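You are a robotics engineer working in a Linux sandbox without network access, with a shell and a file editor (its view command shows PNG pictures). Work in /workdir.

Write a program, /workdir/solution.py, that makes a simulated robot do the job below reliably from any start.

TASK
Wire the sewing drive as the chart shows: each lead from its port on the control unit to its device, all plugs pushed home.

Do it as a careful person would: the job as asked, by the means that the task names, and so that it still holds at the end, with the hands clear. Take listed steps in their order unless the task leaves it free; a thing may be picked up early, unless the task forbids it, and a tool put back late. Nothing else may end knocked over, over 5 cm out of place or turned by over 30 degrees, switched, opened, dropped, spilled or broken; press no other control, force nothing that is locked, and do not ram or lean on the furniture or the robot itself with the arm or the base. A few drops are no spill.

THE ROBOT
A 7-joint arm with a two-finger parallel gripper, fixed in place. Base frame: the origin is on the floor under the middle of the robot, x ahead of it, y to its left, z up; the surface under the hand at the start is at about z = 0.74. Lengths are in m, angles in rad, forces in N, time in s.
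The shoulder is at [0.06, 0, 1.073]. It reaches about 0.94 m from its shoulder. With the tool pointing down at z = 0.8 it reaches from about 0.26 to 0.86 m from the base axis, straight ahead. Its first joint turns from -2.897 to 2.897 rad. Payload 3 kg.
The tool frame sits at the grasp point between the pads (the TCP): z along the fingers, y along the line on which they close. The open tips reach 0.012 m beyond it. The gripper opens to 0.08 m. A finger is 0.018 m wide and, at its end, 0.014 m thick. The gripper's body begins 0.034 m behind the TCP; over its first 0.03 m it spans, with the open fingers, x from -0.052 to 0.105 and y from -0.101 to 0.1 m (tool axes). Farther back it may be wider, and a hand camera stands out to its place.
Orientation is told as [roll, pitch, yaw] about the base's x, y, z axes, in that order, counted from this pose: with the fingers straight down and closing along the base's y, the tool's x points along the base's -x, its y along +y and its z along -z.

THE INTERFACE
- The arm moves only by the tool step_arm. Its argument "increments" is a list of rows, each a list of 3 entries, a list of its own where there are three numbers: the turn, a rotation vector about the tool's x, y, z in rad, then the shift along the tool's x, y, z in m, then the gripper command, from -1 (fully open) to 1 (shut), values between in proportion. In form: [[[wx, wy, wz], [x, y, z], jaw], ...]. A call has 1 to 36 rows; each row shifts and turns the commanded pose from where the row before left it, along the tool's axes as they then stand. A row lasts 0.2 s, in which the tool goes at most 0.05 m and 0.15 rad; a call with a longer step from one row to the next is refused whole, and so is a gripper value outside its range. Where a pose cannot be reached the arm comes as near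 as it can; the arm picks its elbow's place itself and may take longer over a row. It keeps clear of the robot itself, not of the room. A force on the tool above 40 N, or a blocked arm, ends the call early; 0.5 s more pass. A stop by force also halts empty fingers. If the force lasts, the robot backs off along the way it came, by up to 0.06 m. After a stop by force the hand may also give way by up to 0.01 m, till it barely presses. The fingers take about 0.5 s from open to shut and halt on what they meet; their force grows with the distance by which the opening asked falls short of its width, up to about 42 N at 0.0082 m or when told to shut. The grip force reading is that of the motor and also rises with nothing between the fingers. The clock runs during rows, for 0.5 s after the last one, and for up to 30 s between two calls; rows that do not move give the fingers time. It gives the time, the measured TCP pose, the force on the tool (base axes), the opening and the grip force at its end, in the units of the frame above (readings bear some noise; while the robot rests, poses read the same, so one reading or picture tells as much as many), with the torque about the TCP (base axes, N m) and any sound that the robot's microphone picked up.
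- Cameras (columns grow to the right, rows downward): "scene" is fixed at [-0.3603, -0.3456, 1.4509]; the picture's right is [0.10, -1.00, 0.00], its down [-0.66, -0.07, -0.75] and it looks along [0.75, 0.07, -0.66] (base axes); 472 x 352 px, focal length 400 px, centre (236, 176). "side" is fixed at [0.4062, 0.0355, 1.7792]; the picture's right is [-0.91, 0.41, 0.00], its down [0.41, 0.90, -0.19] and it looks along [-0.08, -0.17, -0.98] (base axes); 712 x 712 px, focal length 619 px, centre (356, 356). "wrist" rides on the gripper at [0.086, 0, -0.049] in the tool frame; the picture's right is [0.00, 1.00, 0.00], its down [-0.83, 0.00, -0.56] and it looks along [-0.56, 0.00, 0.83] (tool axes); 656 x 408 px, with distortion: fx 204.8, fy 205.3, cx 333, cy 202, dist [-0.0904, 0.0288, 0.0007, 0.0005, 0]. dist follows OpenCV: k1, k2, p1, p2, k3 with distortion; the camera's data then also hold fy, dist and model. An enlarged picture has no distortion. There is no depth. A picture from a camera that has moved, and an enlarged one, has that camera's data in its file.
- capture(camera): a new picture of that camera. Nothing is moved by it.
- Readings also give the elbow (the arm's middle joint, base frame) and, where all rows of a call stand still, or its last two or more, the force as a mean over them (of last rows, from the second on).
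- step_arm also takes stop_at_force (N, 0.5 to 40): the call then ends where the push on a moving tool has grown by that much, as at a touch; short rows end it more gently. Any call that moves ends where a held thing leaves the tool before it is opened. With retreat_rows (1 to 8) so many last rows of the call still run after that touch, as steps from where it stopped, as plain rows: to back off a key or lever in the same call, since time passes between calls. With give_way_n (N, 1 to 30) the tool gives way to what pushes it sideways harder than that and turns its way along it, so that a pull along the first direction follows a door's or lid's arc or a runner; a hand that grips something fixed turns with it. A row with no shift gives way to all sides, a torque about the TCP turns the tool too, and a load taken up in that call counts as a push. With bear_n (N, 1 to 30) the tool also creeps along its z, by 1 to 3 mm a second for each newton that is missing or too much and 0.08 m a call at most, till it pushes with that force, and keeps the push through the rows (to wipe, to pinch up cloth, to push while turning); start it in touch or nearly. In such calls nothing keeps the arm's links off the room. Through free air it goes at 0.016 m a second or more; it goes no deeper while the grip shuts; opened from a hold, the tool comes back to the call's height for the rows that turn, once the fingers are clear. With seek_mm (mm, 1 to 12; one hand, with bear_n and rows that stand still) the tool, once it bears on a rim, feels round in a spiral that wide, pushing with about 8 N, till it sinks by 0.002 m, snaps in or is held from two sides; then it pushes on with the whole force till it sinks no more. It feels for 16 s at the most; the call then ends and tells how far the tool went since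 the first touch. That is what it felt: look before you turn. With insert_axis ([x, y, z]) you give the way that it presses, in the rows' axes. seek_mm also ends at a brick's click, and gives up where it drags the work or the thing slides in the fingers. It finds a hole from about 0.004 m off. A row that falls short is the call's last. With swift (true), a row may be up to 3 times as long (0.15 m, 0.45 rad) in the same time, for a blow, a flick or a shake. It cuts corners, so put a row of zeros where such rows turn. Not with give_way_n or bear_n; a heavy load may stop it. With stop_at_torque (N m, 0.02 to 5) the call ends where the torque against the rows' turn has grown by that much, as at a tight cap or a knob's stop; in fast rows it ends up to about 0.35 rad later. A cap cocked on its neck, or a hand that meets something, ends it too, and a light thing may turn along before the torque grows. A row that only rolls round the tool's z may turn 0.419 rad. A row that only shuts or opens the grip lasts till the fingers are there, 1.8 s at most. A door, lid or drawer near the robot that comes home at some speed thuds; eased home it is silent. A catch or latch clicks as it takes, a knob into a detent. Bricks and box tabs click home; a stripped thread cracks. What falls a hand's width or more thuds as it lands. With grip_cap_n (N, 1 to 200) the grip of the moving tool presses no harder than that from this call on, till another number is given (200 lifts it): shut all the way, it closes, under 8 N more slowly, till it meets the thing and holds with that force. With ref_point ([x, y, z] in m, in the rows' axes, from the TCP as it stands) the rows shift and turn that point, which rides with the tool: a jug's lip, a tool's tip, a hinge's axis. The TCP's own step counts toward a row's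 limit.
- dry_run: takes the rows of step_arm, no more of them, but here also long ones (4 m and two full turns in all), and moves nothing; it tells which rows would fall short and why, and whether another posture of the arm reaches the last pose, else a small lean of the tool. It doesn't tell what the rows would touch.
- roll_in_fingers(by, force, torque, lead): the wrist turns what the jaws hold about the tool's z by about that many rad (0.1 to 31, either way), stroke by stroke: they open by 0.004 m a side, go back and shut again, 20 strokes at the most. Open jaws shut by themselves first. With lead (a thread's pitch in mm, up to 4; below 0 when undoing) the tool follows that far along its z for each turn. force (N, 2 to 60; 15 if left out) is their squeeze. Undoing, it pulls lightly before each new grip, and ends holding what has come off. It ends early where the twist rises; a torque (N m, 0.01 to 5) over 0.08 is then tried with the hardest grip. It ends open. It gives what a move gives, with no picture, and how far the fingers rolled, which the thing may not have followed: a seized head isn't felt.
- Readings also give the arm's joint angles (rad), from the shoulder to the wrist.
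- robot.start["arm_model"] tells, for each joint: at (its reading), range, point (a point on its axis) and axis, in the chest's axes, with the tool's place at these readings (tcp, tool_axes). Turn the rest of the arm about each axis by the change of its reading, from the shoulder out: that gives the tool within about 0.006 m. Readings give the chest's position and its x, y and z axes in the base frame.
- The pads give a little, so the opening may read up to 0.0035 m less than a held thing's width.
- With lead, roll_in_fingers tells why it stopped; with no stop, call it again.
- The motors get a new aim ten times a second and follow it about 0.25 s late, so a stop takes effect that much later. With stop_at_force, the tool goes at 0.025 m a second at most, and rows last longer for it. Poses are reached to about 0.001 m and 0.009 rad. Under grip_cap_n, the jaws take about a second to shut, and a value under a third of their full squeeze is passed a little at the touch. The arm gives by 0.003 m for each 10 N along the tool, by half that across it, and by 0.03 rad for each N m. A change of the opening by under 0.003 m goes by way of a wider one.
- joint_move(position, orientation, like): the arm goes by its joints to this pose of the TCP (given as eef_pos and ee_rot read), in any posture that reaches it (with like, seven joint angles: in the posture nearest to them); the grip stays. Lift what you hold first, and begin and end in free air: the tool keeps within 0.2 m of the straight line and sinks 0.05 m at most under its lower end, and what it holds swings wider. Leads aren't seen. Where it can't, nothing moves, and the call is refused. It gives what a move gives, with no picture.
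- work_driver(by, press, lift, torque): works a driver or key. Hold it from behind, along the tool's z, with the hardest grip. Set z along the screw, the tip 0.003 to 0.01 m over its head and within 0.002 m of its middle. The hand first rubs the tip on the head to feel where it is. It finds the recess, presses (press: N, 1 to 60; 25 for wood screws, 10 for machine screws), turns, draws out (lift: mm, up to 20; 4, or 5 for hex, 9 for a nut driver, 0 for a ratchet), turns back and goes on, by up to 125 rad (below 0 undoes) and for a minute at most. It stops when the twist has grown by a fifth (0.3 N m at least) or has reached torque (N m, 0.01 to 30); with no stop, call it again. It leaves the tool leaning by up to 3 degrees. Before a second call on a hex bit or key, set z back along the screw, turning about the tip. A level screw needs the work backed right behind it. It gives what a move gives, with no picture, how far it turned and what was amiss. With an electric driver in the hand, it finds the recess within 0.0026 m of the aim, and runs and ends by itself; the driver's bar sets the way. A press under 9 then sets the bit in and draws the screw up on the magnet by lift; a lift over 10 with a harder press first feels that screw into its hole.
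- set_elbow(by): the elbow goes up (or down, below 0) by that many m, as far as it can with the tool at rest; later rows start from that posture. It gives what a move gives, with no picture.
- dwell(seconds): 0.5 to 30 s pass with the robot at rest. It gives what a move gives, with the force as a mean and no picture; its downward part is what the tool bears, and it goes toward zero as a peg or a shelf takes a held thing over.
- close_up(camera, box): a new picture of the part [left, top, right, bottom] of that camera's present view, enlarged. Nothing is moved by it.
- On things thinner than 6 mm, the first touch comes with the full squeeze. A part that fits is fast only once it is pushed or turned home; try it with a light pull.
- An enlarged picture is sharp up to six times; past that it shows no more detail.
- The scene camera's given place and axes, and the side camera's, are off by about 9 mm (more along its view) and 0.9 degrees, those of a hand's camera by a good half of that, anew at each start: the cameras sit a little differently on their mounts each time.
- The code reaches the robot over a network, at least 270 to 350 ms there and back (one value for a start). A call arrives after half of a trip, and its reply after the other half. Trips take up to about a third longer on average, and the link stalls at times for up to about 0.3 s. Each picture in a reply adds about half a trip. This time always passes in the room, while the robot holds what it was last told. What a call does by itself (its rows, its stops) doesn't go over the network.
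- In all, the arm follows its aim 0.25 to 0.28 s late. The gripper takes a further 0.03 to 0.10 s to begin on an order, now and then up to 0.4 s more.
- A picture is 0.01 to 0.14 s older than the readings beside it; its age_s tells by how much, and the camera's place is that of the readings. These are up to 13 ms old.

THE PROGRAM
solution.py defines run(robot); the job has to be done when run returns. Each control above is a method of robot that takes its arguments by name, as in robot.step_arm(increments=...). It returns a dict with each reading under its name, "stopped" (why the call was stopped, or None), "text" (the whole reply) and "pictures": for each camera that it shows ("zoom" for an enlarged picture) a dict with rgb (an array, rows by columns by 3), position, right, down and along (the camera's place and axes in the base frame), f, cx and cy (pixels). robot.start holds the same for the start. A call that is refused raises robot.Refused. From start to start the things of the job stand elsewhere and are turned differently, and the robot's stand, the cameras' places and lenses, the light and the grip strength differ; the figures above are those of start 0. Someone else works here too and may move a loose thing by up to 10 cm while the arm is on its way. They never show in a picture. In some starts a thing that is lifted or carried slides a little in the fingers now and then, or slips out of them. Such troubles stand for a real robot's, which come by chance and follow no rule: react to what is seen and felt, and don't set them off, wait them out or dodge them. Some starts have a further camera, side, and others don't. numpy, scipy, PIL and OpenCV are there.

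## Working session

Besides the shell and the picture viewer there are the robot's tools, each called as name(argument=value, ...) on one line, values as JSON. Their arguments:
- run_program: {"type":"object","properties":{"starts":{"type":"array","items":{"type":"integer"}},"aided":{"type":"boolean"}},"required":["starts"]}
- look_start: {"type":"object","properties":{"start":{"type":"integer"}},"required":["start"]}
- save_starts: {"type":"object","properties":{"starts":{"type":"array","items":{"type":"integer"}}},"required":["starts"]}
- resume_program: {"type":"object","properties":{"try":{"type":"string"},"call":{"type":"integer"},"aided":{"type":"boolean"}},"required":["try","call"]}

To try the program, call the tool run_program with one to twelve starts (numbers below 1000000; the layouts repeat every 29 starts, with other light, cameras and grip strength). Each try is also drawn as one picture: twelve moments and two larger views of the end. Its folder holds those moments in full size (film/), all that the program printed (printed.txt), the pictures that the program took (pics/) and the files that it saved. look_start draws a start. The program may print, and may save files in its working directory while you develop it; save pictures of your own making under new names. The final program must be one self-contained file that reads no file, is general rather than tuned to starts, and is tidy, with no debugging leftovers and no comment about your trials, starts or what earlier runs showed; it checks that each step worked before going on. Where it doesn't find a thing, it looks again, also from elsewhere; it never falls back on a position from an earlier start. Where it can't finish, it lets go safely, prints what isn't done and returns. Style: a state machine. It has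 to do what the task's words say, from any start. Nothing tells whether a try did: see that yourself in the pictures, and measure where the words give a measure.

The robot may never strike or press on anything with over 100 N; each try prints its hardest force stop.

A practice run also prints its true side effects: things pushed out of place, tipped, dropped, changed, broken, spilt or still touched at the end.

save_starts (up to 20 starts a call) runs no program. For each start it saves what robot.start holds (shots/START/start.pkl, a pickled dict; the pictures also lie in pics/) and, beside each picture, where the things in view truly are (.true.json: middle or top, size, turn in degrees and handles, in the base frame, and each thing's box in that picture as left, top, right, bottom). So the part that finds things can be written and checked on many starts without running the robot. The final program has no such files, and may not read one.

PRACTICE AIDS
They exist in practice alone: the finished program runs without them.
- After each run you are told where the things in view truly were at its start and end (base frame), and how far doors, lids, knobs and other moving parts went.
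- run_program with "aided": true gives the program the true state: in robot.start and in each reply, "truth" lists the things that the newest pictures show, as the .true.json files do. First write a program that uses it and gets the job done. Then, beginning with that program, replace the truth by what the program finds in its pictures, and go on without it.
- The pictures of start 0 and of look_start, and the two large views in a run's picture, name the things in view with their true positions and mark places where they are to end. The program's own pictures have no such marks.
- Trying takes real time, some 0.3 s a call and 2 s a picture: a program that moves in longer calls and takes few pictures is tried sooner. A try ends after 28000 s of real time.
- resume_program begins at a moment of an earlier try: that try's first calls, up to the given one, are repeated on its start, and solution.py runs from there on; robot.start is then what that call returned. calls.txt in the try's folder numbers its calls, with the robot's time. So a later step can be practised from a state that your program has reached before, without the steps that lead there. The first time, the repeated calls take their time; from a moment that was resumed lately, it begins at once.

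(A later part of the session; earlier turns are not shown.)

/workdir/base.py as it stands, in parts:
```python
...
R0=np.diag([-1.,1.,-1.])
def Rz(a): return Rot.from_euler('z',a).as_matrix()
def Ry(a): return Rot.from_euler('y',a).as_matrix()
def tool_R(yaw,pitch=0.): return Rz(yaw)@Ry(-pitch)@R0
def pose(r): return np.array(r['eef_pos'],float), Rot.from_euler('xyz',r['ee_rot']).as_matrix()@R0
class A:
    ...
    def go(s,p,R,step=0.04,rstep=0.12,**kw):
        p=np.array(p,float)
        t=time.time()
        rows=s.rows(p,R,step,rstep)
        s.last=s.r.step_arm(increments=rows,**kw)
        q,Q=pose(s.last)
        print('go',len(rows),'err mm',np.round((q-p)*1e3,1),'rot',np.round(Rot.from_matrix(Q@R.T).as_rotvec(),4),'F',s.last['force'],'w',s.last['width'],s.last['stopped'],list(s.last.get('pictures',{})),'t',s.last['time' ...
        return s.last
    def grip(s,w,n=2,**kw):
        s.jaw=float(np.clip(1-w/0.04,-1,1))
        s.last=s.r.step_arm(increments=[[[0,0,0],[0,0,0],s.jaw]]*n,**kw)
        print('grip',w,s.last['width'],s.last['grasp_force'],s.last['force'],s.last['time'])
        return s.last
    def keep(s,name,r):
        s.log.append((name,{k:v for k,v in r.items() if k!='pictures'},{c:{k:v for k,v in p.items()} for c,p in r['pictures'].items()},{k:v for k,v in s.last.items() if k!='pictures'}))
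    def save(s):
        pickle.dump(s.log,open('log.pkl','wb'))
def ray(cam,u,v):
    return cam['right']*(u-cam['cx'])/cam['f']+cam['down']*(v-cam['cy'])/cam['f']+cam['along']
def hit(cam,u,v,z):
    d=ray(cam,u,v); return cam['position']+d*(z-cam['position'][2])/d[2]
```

```bash
cd /workdir; ls runs/003_start0 runs/003_start0/pics; cut -c1-400 runs/003_start0/printed.txt | head -40; head -8 runs/003_start0/calls.txt | cut -c1-250; python3 -c "
import pickle,cv2,numpy as np
L=pickle.load(open('runs/003_start0/log.pkl','rb'))
ims=[]
for n,r,P,l in L:
    for c,p in P.items():
        im=np.zeros((412,656,3),np.uint8); a=p['rgb'][:412,:656,::-1]; im[:a.shape[0],:a.shape[1]]=a; ims.append(im); print(n,a.shape)
while len(ims)%3: ims.append(0*ims[0])
M=np.vstack([np.hstack(ims[k:k+3]) for k in range(0,len(ims),3)])
cv2.imwrite('v/a.png',M[:412*4]);cv2.imwrite('v/b.png',M[412*4:])
"
```

```text
runs/003_start0:
calls.txt
film
film.png
log.pkl
pics
printed.txt
solution.py

runs/003_start0/pics:
000_scene.json
000_scene.png
000_side.json
000_side.png
000_wrist.json
000_wrist.png
002_wrist.json
002_wrist.png
003_zoom.json
003_zoom.png
004_zoom.json
004_zoom.png
007_wrist.json
007_wrist.png
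008_zoom.json
008_zoom.png
009_zoom.json
009_zoom.png
011_wrist.json
011_wrist.png
012_zoom.json
012_zoom.png
015_wrist.json
015_wrist.png
016_zoom.json
016_zoom.png
018_wrist.json
018_wrist.png
019_zoom.json
019_zoom.png
024_wrist.json
024_wrist.png
025_zoom.json
025_zoom.png
028_wrist.json
028_wrist.png
029_zoom.json
029_zoom.png
033_wrist.json
033_wrist.png
034_zoom.json
034_zoom.png
[ 0.40504827 -0.27204419  0.79      ]
go 9 err mm [-0.1  0.6  0.6] rot [-0.0071 -0.0028 -0.0046] F [-0.1, 1.0, 0.1] w 0.08 None [] t 2.5 real 1.5
time: 2.5
eef_pos: [0.3201, -0.1866, 1.0506]
ee_rot: [-0.003, -0.007, -0.79]
force: [-0.1, 1.0, 0.1]
ft_torque: [0.01, -0.02, 0.03]
width: 0.08
grasp_force: 0.0
joint angles: [-1.061, -0.785, 0.421, 2.772, 0.323, 1.124, -0.106]
elbow: [0.0077, 0.1653, 1.3481]
joints allow a turn about the tool's z of: [2.793, -4.712]
chest position: [-0.0001, -0.0, 1.073]
chest axes: [[1.0, 0.0, 0.0], [0.0, 1.0, 0.0], [0.0, 0.0, 1.0]]
taken ['stopped', 'text', 'taken', 'truth', 'pictures'] 1.439901351928711
0.94 times; it has an f, cx and cy of its own {'position': array([ 0.2593, -0.1254,  1.0992]), 'right': array([0.7078, 0.7064, 0.0023]), 'down': array([ 0.5815, -0.5844,  0.5659]), 'along': array([ 0.4011, -0.3992, -0.8244]), 'f': 193.5, 'cx': 332.0, 'cy': 204.1, 'age_s': 0.028, 'rgb': (412, 656, 3)} 1.4124226570129395
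1.52 times; it has an f, cx and cy of its own {'position': array([ 0.2593, -0.1255,  1.0992]), 'right': array([0.7077, 0.7065, 0.0022]), 'down': array([ 0.5816, -0.5843,  0.5659]), 'along': array([ 0.4011, -0.3991, -0.8245]), 'f': 311.8, 'cx': 333.4, 'cy': 250.4, 'age_s': 0.043, 'rgb': (412, 656, 3)} 1.0904934406280518
go 6 err mm [-0.3  0.6  0.7] rot [0.0071 0.0071 0.0034] F [0.3, -0.9, 0.3] w 0.08 None [] t 7.0 real 2.0
taken ['stopped', 'text', 'taken', 'truth', 'pictures'] 1.5715203285217285
2.21 times; it has an f, cx and cy of its own {'position': array([ 0.2799, -0.1464,  0.8728]), 'right': array([0.7038, 0.7104, 0.0018]), 'down': array([ 0.4479, -0.4457,  0.7751]), 'along': array([ 0.5514, -0.5447, -0.6319]), 'f': 451.7, 'cx': 335.2, 'cy': 210.7, 'age_s': 0.037, 'rgb': (412, 656, 3)} 1.178086519241333
5.10 times; it has an f, cx and cy of its own {'position': array([ 0.2799, -0.1464,  0.8728]), 'right': array([0.7038, 0.7104, 0.0018]), 'down': array([ 0.4479, -0.4457,  0.7751]), 'along': array([ 0.5513, -0.5447, -0.6319]), 'f': 1043.9, 'cx': 317.7, 'cy': 267.9, 'age_s': 0.041, 'rgb': (412, 656, 3)} 1.0364935398101807
go 5 err mm [ 0.9  0.1 -1.4] rot [-0.0036 -0.0063 -0.003 ] F [-0.1, 0.0, 0.6] w 0.08 None [] t 11.2 real 1.6
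taken ['stopped', 'text', 'taken', 'truth', 'pictures'] 1.3362007141113281
2.18 times; it has an f, cx and cy of its own {'position': array([ 0.4228, -0.0046,  0.8694]), 'right': array([0.709 , 0.7052, 0.0032]), 'down': array([ 0.4347, -0.4406,  0.7854]), 'along': array([ 0.5552, -0.5555, -0.619 ]), 'f': 446.5, 'cx': 335.5, 'cy': 210.8, 'age_s': 0.039, 'rgb': (412, 656, 3)} 1.0692362785339355
go 10 err mm [ 1.1 -0.2  1. ] rot [0.0049 0.0022 0.006 ] F [0.1, -0.1, -0.3] w 0.08 None [] t 16.6 real 2.2
taken ['stopped', 'text', 'taken', 'truth', 'pictures'] 1.4912798404693604
2.18 times; it has an f, cx and cy of its own {'position': array([ 0.1539, -0.2747,  0.8727]), 'right': array([0.7025, 0.7117, 0.0019]), 'down': array([ 0.4457, -0.442 ,  0.7784]), 'along': array([ 0.5548, -0.546 , -0.6277]), 'f': 446.5, 'cx': 335.5, 'cy': 210.8, 'age_s': 0.03, 'rgb': (412, 656, 3)} 1.1061277389526367
go 5 err mm [-0.5  0.3 -0.5] rot [-0.0044 -0.0008 -0.0038] F [-0.6, 0.6, -0.5] w 0.08 None [] t 19.5 real 1.4
taken ['stopped', 'text', 'taken', 'truth', 'pictures'] 1.2815630435943604
2.86 times; it has an f, cx and cy of its own {'position': array([ 0.1982, -0.307 ,  0.848 ]), 'right': array([ 0.2793,  0.9602, -0.0021]), 'down': array([ 0.7939, -0.2297,  0.5631]), 'along': array([ 0.5402, -0.1589, -0.8264]), 'f': 586.5, 'cx': 337.1, 'cy': 301.4, 'age_s': 0.021, 'rgb': (412, 656, 3)} 1.1185288429260254
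go 2 err mm [-0.4 -1.7 -0.3] rot [ 0.      0.     -0.0017] F [0.5, 0.1, -0.3] w 0.08 None [] t 22.4 real 1.1
go 7 err mm [-0.4 -0.4  0. ] rot [-0.0042  0.0033 -0.0008] F [-0.7, 0.1, -0.5] w 0.08 None [] t 24.7 real 1.7
go 2 err mm [0.9 0.6 0.8] rot [ 0.0037 -0.0025  0.0052] F [0.0, -0.2, 0.1] w 0.08 None [] t 25.9 real 0.9
taken ['stopped', 'text', 'taken', 'truth', 'pictures'] 1.4616806507110596
2.86 times; it has an f, cx and cy of its own {'position': array([ 0.3113, -0.0844,  0.8498]), 'right': array([0.8636, 0.5042, 0.007 ]), 'down': array([ 0.4146, -0.7181,  0.559 ]), 'along': array([ 0.2869, -0.4799, -0.8291]), 'f': 586.5, 'cx': 337.1, 'cy': 301.4, 'age_s': 0.052, 'rgb': (412, 656, 3)} 1.0765156745910645
go 12 err mm [-1.7  0.  -1. ] rot [ 0.0035 -0.0008  0.0019] F [-0.3, -0.4, -0.8] w 0.08 None [] t 30.1 real 1.6
taken ['stopped', 'text', 'taken', 'truth', 'pictures'] 1.4673693180084229
2.86 times; it has an f, cx and cy of its own {'position': array([ 0.2715, -0.1888,  0.8478]), 'right': array([-0.3393,  0.9407,  0.0037]), 'down': array([0.7777, 0.2784, 0.5637]), 'along': array([ 0.5292,  0.1941, -0.826 ]), 'f': 586.5, 'cx': 337.1, 'cy': 301.4, 'age_s': 0.023, 'rgb': (412, 656, 3)} 0.9486799240112305
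go 10 err mm [1.1 0.8 0.5] rot [-0.0014  0.     -0.0066] F [0.2, 0.0, 0.0] w 0.08 None [] t 33.9 real 1.8
grip 0.0 0.0 24.0 [0.1, 0.1, 0.5] 35.5
1 2.5 s step_arm
2 2.9 s capture
3 3.3 s close_up
4 3.8 s close_up
5 7.0 s step_arm
6 7.3 s capture
7 7.8 s close_up
8 8.2 s close_up
over (408, 656, 3)
overz (412, 656, 3)
overz (412, 656, 3)
front (408, 656, 3)
frontz (412, 656, 3)
frontz (412, 656, 3)
left (408, 656, 3)
leftz (412, 656, 3)
right (408, 656, 3)
rightz (412, 656, 3)
green (408, 656, 3)
greenz (412, 656, 3)
blue (408, 656, 3)
bluez (412, 656, 3)
blue (408, 656, 3)
bluez (412, 656, 3)
shut (408, 656, 3)
shutz (412, 656, 3)
```

View /workdir/v/a.png

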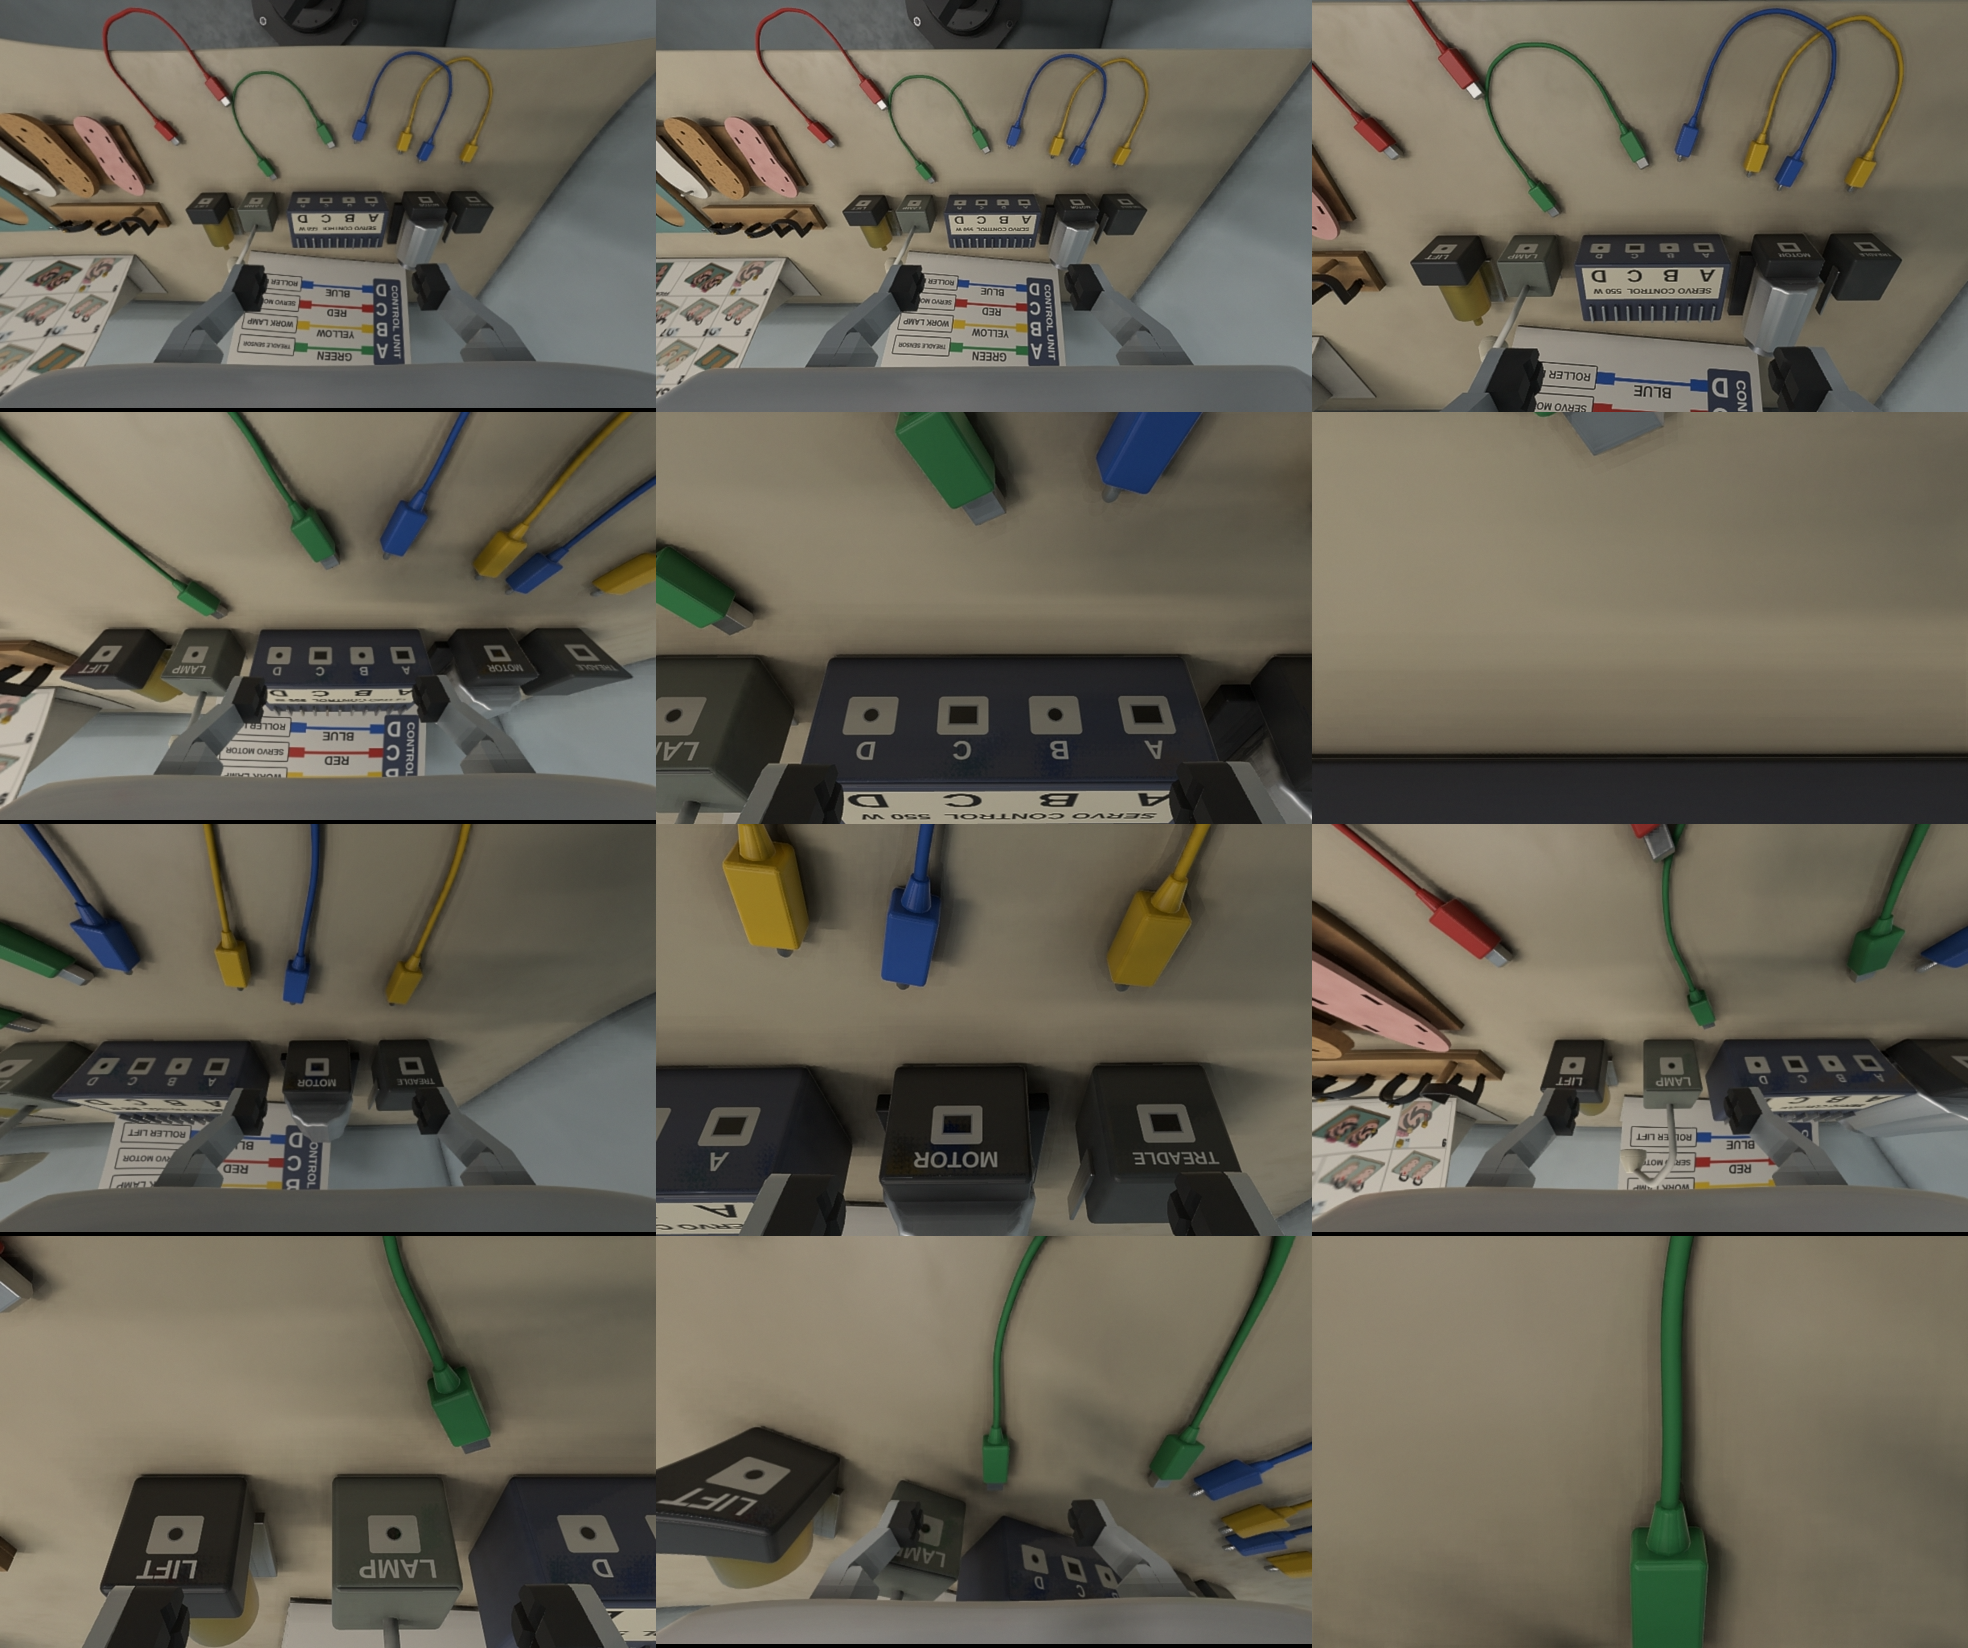

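View /workdir/v/b.png

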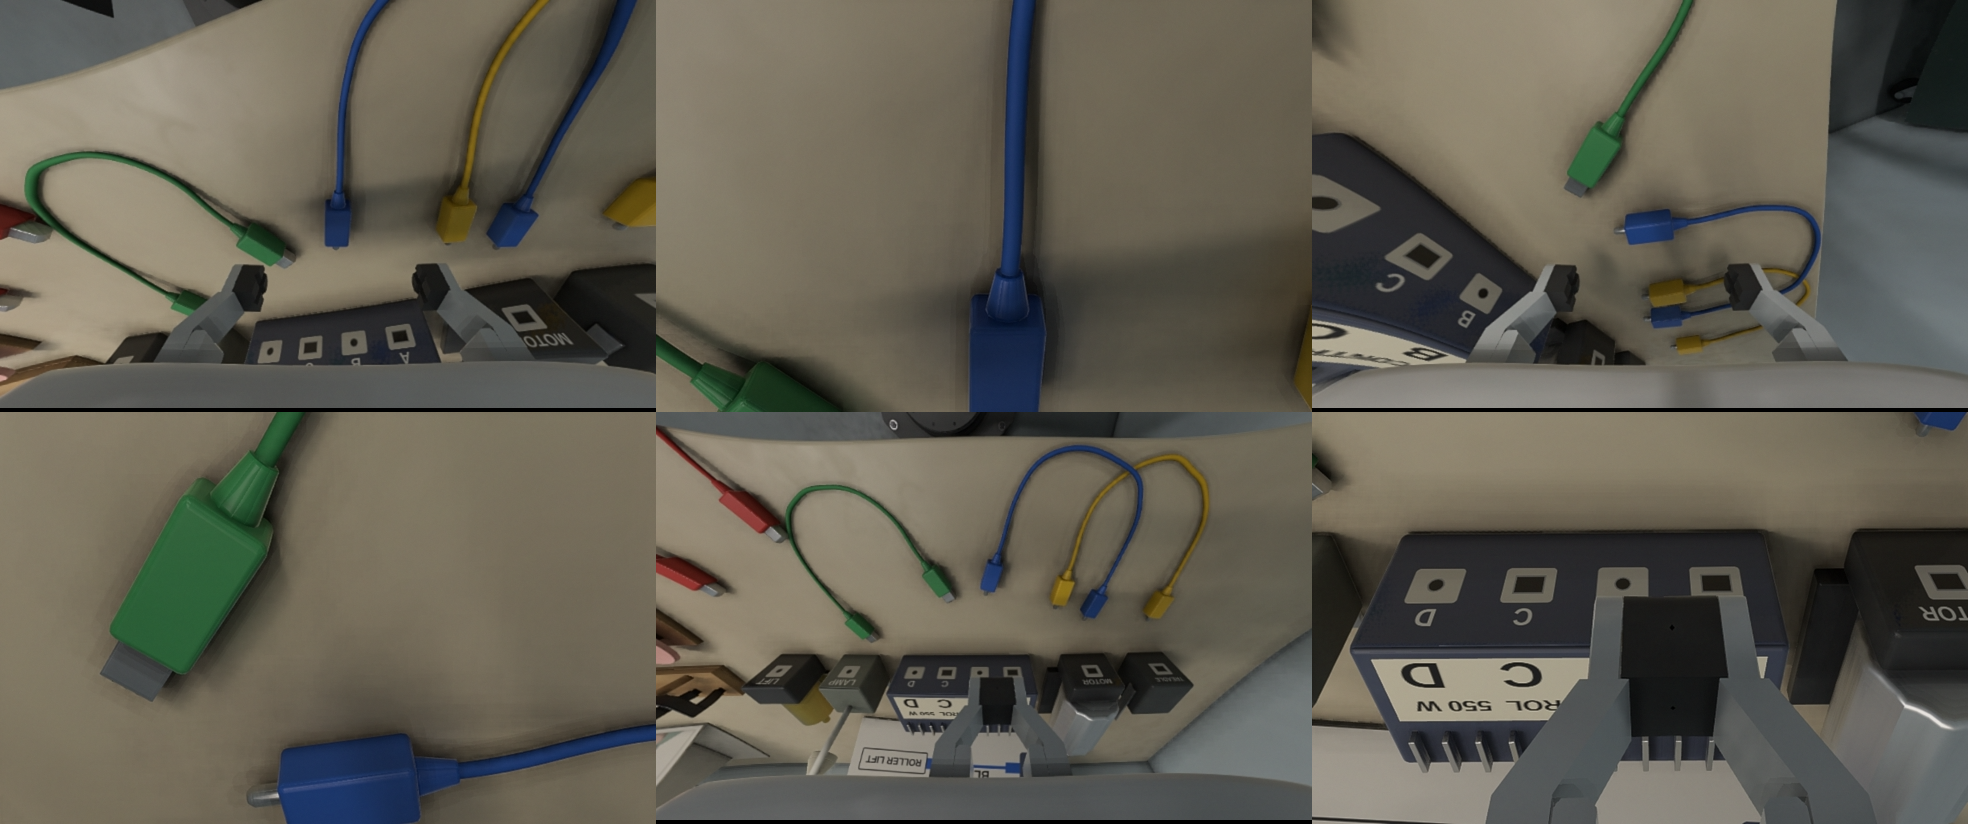

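```bash
cd /workdir; cat > t1.py <<'E'
import pickle,cv2,numpy as np
from base import *
L=pickle.load(open('runs/003_start0/log.pkl','rb'))
def plates(rgb):
    g=cv2.GaussianBlur(rgb.astype(np.float32).mean(2),(0,0),0.6)
    out=[]
    for t in np.geomspace(25,220,22):
        cs,h=cv2.findContours((g>t).astype(np.uint8),cv2.RETR_CCOMP,cv2.CHAIN_APPROX_NONE)
        for i,c in enumerate(cs):
            if h[0][i][3]>=0 or h[0][i][2]<0: continue
            a=cv2.contourArea(c)
            if a<60 or a>40000: continue
            if a/cv2.contourArea(cv2.convexHull(c))<0.9: continue
            k=h[0][i][2];ks=[]
            while k>=0: ks.append(k);k=h[0][k][0]
            ks.sort(key=lambda k:-cv2.contourArea(cs[k]))
            b=cv2.contourArea(cs[ks[0]])
            m,mh=cv2.moments(c),cv2.moments(cs[ks[0]])
            if b<2: continue
            p=np.array([m['m10'],m['m01']])/m['m00'];q=np.array([mh['m10'],mh['m01']])/mh['m00']
            if np.linalg.norm(p-q)>0.08*np.sqrt(a) or not 0.03<b/a<0.45: continue
            out.append((p,a,b/a))
    res=[]
    for p,a,r in out:
        for g_ in res:
            if np.linalg.norm(g_[0][0]-p)<0.3*np.sqrt(a): g_.append((p,a,r));break
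        else: res.append([(p,a,r)])
    return [(np.median([x[0] for x in g_],0),np.median([x[1] for x in g_]),np.median([x[2] for x in g_]),len(g_)) for g_ in res]
n=np.array([1,-1,0])/2**.5;l=np.array([1,1,0])/2**.5
for name,r,P,last in L:
    if 'zoom' not in P: continue
    cam=P['zoom'];print(name)
    for p,a,ra,k in plates(cam['rgb']):
        X=hit(cam,*p,0.77);d=ray(cam,*p)
        print('  ',p.round(1),a,round(ra,2),k,'n,l',round(X@n,4),round(X@l,4),'dn/dz',round(d@n/d[2],2), 'size',np.sqrt(a)*((X-cam['position'])@cam['along'])/cam['f']/np.sqrt(d@n))
E
python3 t1.py
```

```text
overz
   [469.  201.5] 60.0 0.24 1 n,l 0.4924 0.376 dn/dz -0.67 size 0.021289882498162802
   [378.1 288.7] 101.75 0.29 6 n,l 0.8013 0.2309 dn/dz -1.61 size 0.03092607993862601
   [284.5 281.5] 352.0 0.44 1 n,l 0.7646 -0.0401 dn/dz -1.5 size 0.05634780220804111
overz
   [554.3 246.1] 174.0 0.24 5 n,l 0.4921 0.3759 dn/dz -0.67 size 0.022502242420716332
   [476.5 247. ] 145.5 0.37 4 n,l 0.4932 0.2773 dn/dz -0.67 size 0.020563544100645682
   [407.9 387. ] 263.5 0.3 6 n,l 0.802 0.2316 dn/dz -1.61 size 0.03089560682601853
   [391.1 247.1] 146.75 0.36 2 n,l 0.493 0.1686 dn/dz -0.67 size 0.020640385407387416
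   [322.4 248. ] 143.75 0.4 2 n,l 0.4943 0.0811 dn/dz -0.67 size 0.020415898563310567
   [287.9 248. ] 140.75 0.15 4 n,l 0.4942 0.0373 dn/dz -0.67 size 0.020197329681317277
   [357.  247.4] 128.75 0.17 4 n,l 0.4934 0.1252 dn/dz -0.67 size 0.019327788955361146
   [132.  248.5] 118.5 0.22 3 n,l 0.4945 -0.1613 dn/dz -0.68 size 0.018512275424692196
   [214.3 248.1] 134.5 0.2 3 n,l 0.494 -0.0564 dn/dz -0.67 size 0.019734441685403368
   [257.  375.3] 988.5 0.36 1 n,l 0.765 -0.0398 dn/dz -1.5 size 0.05860785795891904
frontz
   [490.1 302.7] 1828.5 0.29 8 n,l 0.4974 0.17 dn/dz -1.91 size 0.021643806672538946
   [398.5 302.8] 1872.5 0.09 8 n,l 0.4975 0.1259 dn/dz -1.91 size 0.021881738284274976
   [209.6 338.3] 289.25 0.31 6 n,l 0.5388 0.0265 dn/dz -2.31 size 0.009579795458684093
   [306.7 303.2] 1887.0 0.29 8 n,l 0.498 0.0818 dn/dz -1.91 size 0.021961596514226616
   [214.6 303.6] 1838.0 0.09 7 n,l 0.4985 0.0375 dn/dz -1.92 size 0.02167375461340342
frontz
leftz
   [300.6 300.7] 1902.5 0.27 11 n,l 0.4983 0.2787 dn/dz -1.97 size 0.02207564874209772
   [509.  299.2] 1887.25 0.28 10 n,l 0.4977 0.379 dn/dz -1.97 size 0.021942010051076464
   [282.3 335.4] 211.0 0.36 5 n,l 0.5402 0.2658 dn/dz -2.39 size 0.00825720811329204
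   [314.2 335.2] 210.0 0.36 4 n,l 0.54 0.2835 dn/dz -2.39 size 0.00823344512541644
   [ 73.2 302.2] 1878.5 0.29 8 n,l 0.499 0.1685 dn/dz -1.98 size 0.021980957902981095
   [506.6 333.9] 109.5 0.39 1 n,l 0.5394 0.3903 dn/dz -2.39 size 0.005935019361051358
rightz
   [175.  298.7] 1844.5 0.08 11 n,l 0.4985 -0.1616 dn/dz -1.9 size 0.02185980292802413
   [602.  331.8] 273.75 0.34 6 n,l 0.5364 0.0637 dn/dz -2.27 size 0.009419100969825145
   [587.2 297.7] 1808.5 0.09 7 n,l 0.4969 0.0379 dn/dz -1.89 size 0.021735415444141672
   [393.2 298.1] 1815.5 0.1 5 n,l 0.4977 -0.056 dn/dz -1.89 size 0.021734492341776154
greenz
bluez
bluez
shutz
   [634.6 201.2] 192.5 0.38 4 n,l 0.5155 0.2839 dn/dz -1.33 size 0.00736783401163763
   [112.8 205.1] 261.75 0.34 6 n,l 0.5171 0.0286 dn/dz -1.34 size 0.008623173258543332
   [123.4 173.7] 1704.0 0.09 7 n,l 0.4939 0.0387 dn/dz -1.21 size 0.02156563544481491
   [216.7 173.1] 1711.0 0.29 7 n,l 0.4938 0.0824 dn/dz -1.21 size 0.02159832508211576
   [632.2 169.1] 1437.0 0.38 1 n,l 0.492 0.276 dn/dz -1.2 size 0.019728851689121994
```

```bash
cd /workdir; cat >> base.py <<'E'
Z=np.array([0,0,1.])
def box_for(robot,last,X,half):
    p,R=pose(last)
    q=R.T@(X-p)-np.array([0.086,0,-0.049])
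    right=np.array([0,1.,0]);down=np.array([-.8269,0,-.5625]);along=np.array([-.5625,0,.8269])
    x,y=q@right/(q@along),q@down/(q@along); r2=x*x+y*y; k=1-0.0904*r2+0.0288*r2*r2
    u,v=333+205*x*k,202+205*y*k
    return [int(max(0,u-half)),int(max(0,v-half*0.62)),int(min(656,u+half)),int(min(408,v+half*0.62))]
E
cat > body.py <<'E'
def run(robot):
    a=A(robot)
    yaw=-np.pi/4
    n=np.array([np.cos(yaw),np.sin(yaw),0]); l=np.array([-n[1],n[0],0])
    def zoom(name,X,half):
        r=robot.close_up(camera='wrist',box=box_for(robot,a.last,X,half)); a.keep(name,r)
    def view(X,az,el,d,pitch,roll=0,dyaw=0):
        c=X-d*(Rz(az)@n*np.cos(el)-Z*np.sin(el))
        R=Rz(yaw+az+dyaw)@Rot.from_euler('x',roll).as_matrix()@Ry(-pitch)@R0
        a.go(c-R@np.array([0.086,0,-0.049]),R)
    C=0.487*n+0.103*l+0.775*Z
    a.go(C-0.12*n+0.2*Z,tool_R(yaw))
    for az,el,d,pi,ro in [(0,.6,.17,.4,0),(.55,.65,.18,.2,0),(.3,.65,.18,.5,.4),(-.55,.65,.18,.2,0),(-.3,.65,.18,.5,-.4),(0,.8,.2,-.1,0),(0,.45,.16,.6,0)]:
        view(C,az,el,d,pi,ro); zoom('cal',C,115)
    for u in [0.327,-0.11]:
        X=0.487*n+u*l+0.775*Z
        for az in (-.4,.4):
            view(X,az,.6,.17,.4); zoom('dev',X,100)
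    p=np.array([0.107,-0.399,0.85]);R=tool_R(np.radians(-16))
    a.go(p,R)
    def raw(w,d,k=1):
        p0,Ra=pose(a.last)
        a.last=robot.step_arm(increments=[[w,d,a.jaw]]*k)
        p1,Rb=pose(a.last)
        print('raw',w,d,k,np.round(Ra.T@(p1-p0)*1e3,2),np.round(Rot.from_matrix(Ra.T@Rb).as_rotvec(),4),a.last['force'],a.last['time'])
    for k in range(2): raw([0,0,0],[0,0,0])
    for k in range(4): raw([0,0,0],[0.0005,0,0])
    for k in range(4): raw([0,0,0],[-0.0005,0,0])
    for k in range(3): raw([0,0,0],[0,0.001,0])
    for k in range(3): raw([0,0,0],[0,0,-0.001])
    for k in range(3): raw([0,0.005,0],[0,0,0])
    for k in range(3): raw([0,-0.005,0],[0,0,0])
    raw([0,0,0],[0,0,0],5)
    r=robot.capture(camera='side')
    g=[t for t in r['truth'] if t['name']=='red plug']; print(g)
    g=min(g,key=lambda t:t['centre'][1])
    p=np.array(g['centre']);p[2]=0.7545
    a.grip(0.035)
    a.go(p+0.03*Z,R);a.go(p,R,step=0.01)
    zoom('pre',p,55)
    a.grip(0.0)
    zoom('held',p,55)
    for h in [0.03,0.1,0.2,0.3,0.38]:
        a.go(p+h*Z,R,step=0.02)
        zoom('held',p+h*Z-0.005*Z,55)
        r=robot.capture(camera='scene');a.keep('scene',r); print([t for t in r['truth'] if 'red' in t['name']])
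    a.save()
E
cat base.py body.py > solution.py
cat > sheet.py <<'E'
import sys,glob,cv2,numpy as np
def sheet(files,out,cols=3,size=(656,412)):
    ims=[]
    for f in files:
        a=cv2.imread(f) if isinstance(f,str) else f
        s=min(size[0]/a.shape[1],size[1]/a.shape[0]); a=cv2.resize(a,None,fx=s,fy=s,interpolation=cv2.INTER_AREA if s<1 else cv2.INTER_CUBIC)
        im=np.zeros((size[1],size[0],3),np.uint8); a=a[:size[1],:size[0]]; im[:a.shape[0],:a.shape[1]]=a
        if isinstance(f,str): cv2.putText(im,f.split('/')[-1][:-4],(4,16),0,0.5,(0,255,255),1)
        ims.append(im)
    while len(ims)%cols: ims.append(0*ims[0])
    cv2.imwrite(out,np.vstack([np.hstack(ims[k:k+cols]) for k in range(0,len(ims),cols)]))
if __name__=='__main__':
    cols=int(sys.argv[1]); w=int(sys.argv[2])
    sheet(sys.argv[3:],'v/a.jpg',cols,(w,w*412//656))
E
```

```text
(no output)
```

run_program(starts=[0], aided=true)

```text
start 0: the program ran to its end; ended at 81 s after 69 calls; force stops 0; side effects: drive red lead b is still touched; picture: runs/004_start0/film.png
truly, at the start (base frame, m): green lead middle [0.211, -0.243, 0.743]; green plug middle [0.317, -0.207, 0.748], turned -106.0 degrees; green plug middle [0.281, -0.332, 0.748], turned -106.0 degrees; yellow lead middle [0.423, -0.004, 0.743]; yellow plug middle [0.53, -0.038, 0.748], turned -144.0 degrees; yellow plug middle [0.425, -0.115, 0.748], turned -144.0 degrees; red lead middle [0.037, -0.31, 0.741]; red plug middle [0.143, -0.274, 0.748], turned -106.0 degrees; red plug middle [0.107, -0.399, 0.748], turned -106.0 degrees; blue lead middle [0.367, -0.049, 0.744]; blue plug middle [0.469, -0.097, 0.748], turned -150.0 degrees; blue plug middle [0.354, -0.16, 0.748], turned -151.0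 degrees; heel strap middle [0.145, -0.626, 0.771], turned -135.0 degrees; pink footbed middle [0.057, -0.516, 0.762], turned -135.0 degrees; instep strap middle [0.097, -0.695, 0.774], turned -135.0 degrees; cork midsole middle [-0.007, -0.58, 0.766], turned -135.0 degrees
truly, at the end (base frame, m): green lead middle [0.21, -0.244, 0.743]; green plug middle [0.317, -0.207, 0.748], turned -106.0 degrees; green plug middle [0.281, -0.332, 0.748], turned -106.0 degrees; yellow lead middle [0.423, -0.004, 0.743]; yellow plug middle [0.53, -0.038, 0.748], turned -144.0 degrees; yellow plug middle [0.425, -0.115, 0.748], turned -144.0 degrees; red lead middle [0.025, -0.371, 1.002]; red plug middle [0.003, -0.336, 0.834], turned 54.0 degrees; red plug middle [0.106, -0.398, 1.128], turned -106.0 degrees; blue lead middle [0.367, -0.049, 0.744]; blue plug middle [0.469, -0.097, 0.748], turned -150.0 degrees; blue plug middle [0.354, -0.16, 0.748], turned -151.0 degrees; pink footbed middle [0.057, -0.516, 0.762], turned -135.0 degrees; heel strap middle [0.145, -0.626, 0.771], turned -135.0 degrees; cork midsole middle [-0.007, -0.58, 0.766], turned -135.0 degrees; sole board middle [-0.007, -0.58, 0.75], turned -135.0 degrees
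, 'yaw': -106.0, 'tilt': 90, 'foot_top_z': [0.74, 0.756]}, {'name': 'red plug', 'centre': [0.106, -0.399, 0.778], 'size': [0.017, 0.016, 0.055], 'yaw': -105.0, 'tilt': 90, 'foot_top_z': [0.77, 0.786]}]
go 4 err mm [-0.3 -0.3  0. ] rot [ 0.0014 -0.0025  0.0023] F [0.9, 0.2, 0.3] w 0.0161 None [] t 71.7 real 2.8
[{'name': 'red lead', 'centre': [0.039, -0.32, 0.786], 'corners': [[0.029, -0.273, 0.75], [0.007, -0.359, 0.813], [0.083, -0.393, 0.848], [0.119, -0.268, 0.75]], 'top_z': 0.848}, {'name': 'red plug', 'centre': [0.145, -0.272, 0.751], 'size': [0.017, 0.016, 0.055], 'yaw': -99.0, 'tilt': 90, 'foot_top_z': [0.74, 0.761]}, {'name': 'red plug', 'centre': [0.107, -0.4, 0.848], 'size': [0.017, 0.016, 0.055], 'yaw': -105.0, 'tilt': 90, 'foot_top_z': [0.84, 0.856]}]
go 6 err mm [1.3 0.2 1.1] rot [ 0.0014 -0.0025  0.0023] F [0.4, 0.2, 0.8] w 0.0161 None [] t 74.6 real 3.1
[{'name': 'red lead', 'centre': [0.054, -0.345, 0.844], 'corners': [[0.123, -0.282, 0.757], [0.024, -0.368, 0.891], [0.084, -0.392, 0.949], [0.123, -0.282, 0.757]], 'top_z': 0.949}, {'name': 'red plug', 'centre': [0.146, -0.27, 0.753], 'size': [0.017, 0.016, 0.055], 'yaw': 15.0, 'tilt': 81, 'foot_top_z': [0.74, 0.766]}, {'name': 'red plug', 'centre': [0.108, -0.399, 0.949], 'size': [0.017, 0.016, 0.055], 'yaw': -106.0, 'tilt': 90, 'foot_top_z': [0.941, 0.957]}]
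go 5 err mm [ 0.5 -0.4 -0.3] rot [-0.0005  0.0054 -0.0047] F [0.7, -0.1, -0.7] w 0.0161 None [] t 77.4 real 2.6
[{'name': 'red lead', 'centre': [0.022, -0.381, 0.928], 'corners': [[0.02, -0.35, 0.789], [0.002, -0.385, 0.878], [0.083, -0.393, 1.047], [0.083, -0.393, 1.047]], 'top_z': 1.047}, {'name': 'red plug', 'centre': [0.028, -0.34, 0.767], 'size': [0.017, 0.016, 0.055], 'yaw': 50.0, 'tilt': 29, 'foot_top_z': [0.738, 0.795]}, {'name': 'red plug', 'centre': [0.108, -0.4, 1.048], 'size': [0.017, 0.016, 0.055], 'yaw': -106.0, 'tilt': 90, 'foot_top_z': [1.04, 1.056]}]
go 5 err mm [-1.   0.8  0.1] rot [-0.0008 -0.0029 -0.0047] F [-0.6, 0.4, -1.3] w 0.0161 None [] t 80.2 real 3.2
[{'name': 'red lead', 'centre': [0.037, -0.391, 0.998], 'corners': [[0.032, -0.389, 0.855], [0.027, -0.398, 0.942], [0.082, -0.391, 1.127], [0.082, -0.391, 1.127]], 'top_z': 1.127}, {'name': 'red plug', 'centre': [0.034, -0.388, 0.824], 'size': [0.017, 0.016, 0.055], 'yaw': 58.0, 'tilt': 4, 'foot_top_z': [0.796, 0.853]}, {'name': 'red plug', 'centre': [0.106, -0.398, 1.128], 'size': [0.017, 0.016, 0.055], 'yaw': -106.0, 'tilt': 90, 'foot_top_z': [1.119, 1.136]}]
```

```bash
cd /workdir; grep -v '^\[{' runs/004_start0/printed.txt | cut -c1-200 | sed -n 13,50p; python3 -c "
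import pickle,cv2,numpy as np
from sheet import sheet
L=pickle.load(open('runs/004_start0/log.pkl','rb'))
ims=[list(P.values())[0]['rgb'][...,::-1].copy() for n,r,P,l in L]
sheet(ims[:11],'v/a.jpg',4,(400,252)); sheet([ims[k] for k in (11,12,13,15,16,17,18,20,22)],'v/b.jpg',3,(560,352))
"
```

```text
go 10 err mm [-1.  -1.1 -0.5] rot [ 0.0019 -0.0006 -0.0037] F [-0.2, 0.4, -0.4] w 0.08 None [] t 36.4 real 3.9
raw [0, 0, 0] [0, 0, 0] 1 [-0.48  0.14 -0.1 ] [ 0.002 -0.     0.002] [-0.5, 0.0, 0.2] 37.4
raw [0, 0, 0] [0, 0, 0] 1 [0. 0. 0.] [0. 0. 0.] [-0.1, 0.3, -0.6] 38.5
raw [0, 0, 0] [0.0005, 0, 0] 1 [0. 0. 0.] [0. 0. 0.] [-0.4, 0.1, -0.3] 39.5
raw [0, 0, 0] [0.0005, 0, 0] 1 [0.94 0.35 0.3 ] [ 0.     0.    -0.002] [0.0, -1.2, -0.4] 40.5
raw [0, 0, 0] [0.0005, 0, 0] 1 [ 0.19 -0.06 -0.1 ] [0.    0.    0.002] [-0.5, 0.1, 0.1] 41.5
raw [0, 0, 0] [0.0005, 0, 0] 1 [0.86 0.79 0.2 ] [0. 0. 0.] [-0.7, 0.4, 0.2] 42.6
raw [0, 0, 0] [-0.0005, 0, 0] 1 [-0.3  -0.33  0.  ] [0. 0. 0.] [0.0, 0.2, 0.1] 43.6
raw [0, 0, 0] [-0.0005, 0, 0] 1 [-0.8   0.13 -0.3 ] [0. 0. 0.] [0.0, -0.3, 0.4] 44.7
raw [0, 0, 0] [-0.0005, 0, 0] 1 [0. 0. 0.] [0. 0. 0.] [0.7, 0.9, -0.3] 45.7
raw [0, 0, 0] [-0.0005, 0, 0] 1 [-0.79  0.86  0.1 ] [0. 0. 0.] [-0.9, -0.8, -0.5] 46.7
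raw [0, 0, 0] [0, 0.001, 0] 1 [0.02 0.41 0.1 ] [0. 0. 0.] [-1.1, -0.2, 0.8] 47.7
raw [0, 0, 0] [0, 0.001, 0] 1 [0.19 0.99 0.  ] [0. 0. 0.] [0.7, 0.4, 0.4] 48.8
raw [0, 0, 0] [0, 0.001, 0] 1 [-0.29  1.13  0.  ] [0. 0. 0.] [0.3, 0.2, -0.2] 49.8
raw [0, 0, 0] [0, 0, -0.001] 1 [-0.41  0.02 -0.9 ] [0. 0. 0.] [-0.5, 0.7, 0.2] 50.8
raw [0, 0, 0] [0, 0, -0.001] 1 [ 0.03  0.1  -1.  ] [0. 0. 0.] [-0.3, -1.2, -0.5] 51.8
raw [0, 0, 0] [0, 0, -0.001] 1 [ 0.15  0.16 -0.9 ] [ 0.     0.    -0.002] [-1.1, 1.0, 0.1] 52.8
raw [0, 0.005, 0] [0, 0, 0] 1 [0. 0. 0.] [0.    0.    0.001] [-0.2, 0.0, -0.2] 53.8
raw [0, 0.005, 0] [0, 0, 0] 1 [ 0.74 -0.32 -0.1 ] [0.004 0.009 0.001] [-0.4, 0.2, -0.2] 54.9
raw [0, 0.005, 0] [0, 0, 0] 1 [-0.1   0.03  0.1 ] [0. 0. 0.] [0.3, 0.3, 0.0] 55.9
raw [0, -0.005, 0] [0, 0, 0] 1 [0. 0. 0.] [0. 0. 0.] [-0.5, 0.4, -0.3] 56.9
raw [0, -0.005, 0] [0, 0, 0] 1 [0. 0. 0.] [0. 0. 0.] [-0.1, 0.5, -0.1] 57.9
raw [0, -0.005, 0] [0, 0, 0] 1 [ 0.1  -0.03  0.  ] [-0.004 -0.009 -0.001] [0.2, 0.1, -0.2] 58.9
raw [0, 0, 0] [0, 0, 0] 5 [0. 0. 0.] [0. 0. 0.] [0.2, -0.1, 0.0] 60.8
grip 0.035 0.0352 0.0 [0.1, 0.5, 0.0] 62.9
go 2 err mm [ 0.8 -1.1 -0.5] rot [-0.0008 -0.0029  0.0053] F [-0.2, 0.4, 0.7] w 0.0352 None [] t 64.1 real 0.7
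go 3 err mm [0.5 1.3 0.1] rot [-0.003   0.004  -0.0017] F [-0.4, 0.7, 1.1] w 0.0352 None [] t 65.5 real 0.7
grip 0.0 0.0161 42.3 [0.7, 0.2, -0.3] 67.4
go 2 err mm [-0.7  0.2  0.1] rot [-0.0005 -0.0019  0.0033] F [1.4, 0.3, -0.5] w 0.0161 None [] t 69.1 real 1.5
go 4 err mm [-0.3 -0.3  0. ] rot [ 0.0014 -0.0025  0.0023] F [0.9, 0.2, 0.3] w 0.0161 None [] t 71.7 real 2.8
go 6 err mm [1.3 0.2 1.1] rot [ 0.0014 -0.0025  0.0023] F [0.4, 0.2, 0.8] w 0.0161 None [] t 74.6 real 3.1
go 5 err mm [ 0.5 -0.4 -0.3] rot [-0.0005  0.0054 -0.0047] F [0.7, -0.1, -0.7] w 0.0161 None [] t 77.4 real 2.6
go 5 err mm [-1.   0.8  0.1] rot [-0.0008 -0.0029 -0.0047] F [-0.6, 0.4, -1.3] w 0.0161 None [] t 80.2 real 3.2
```

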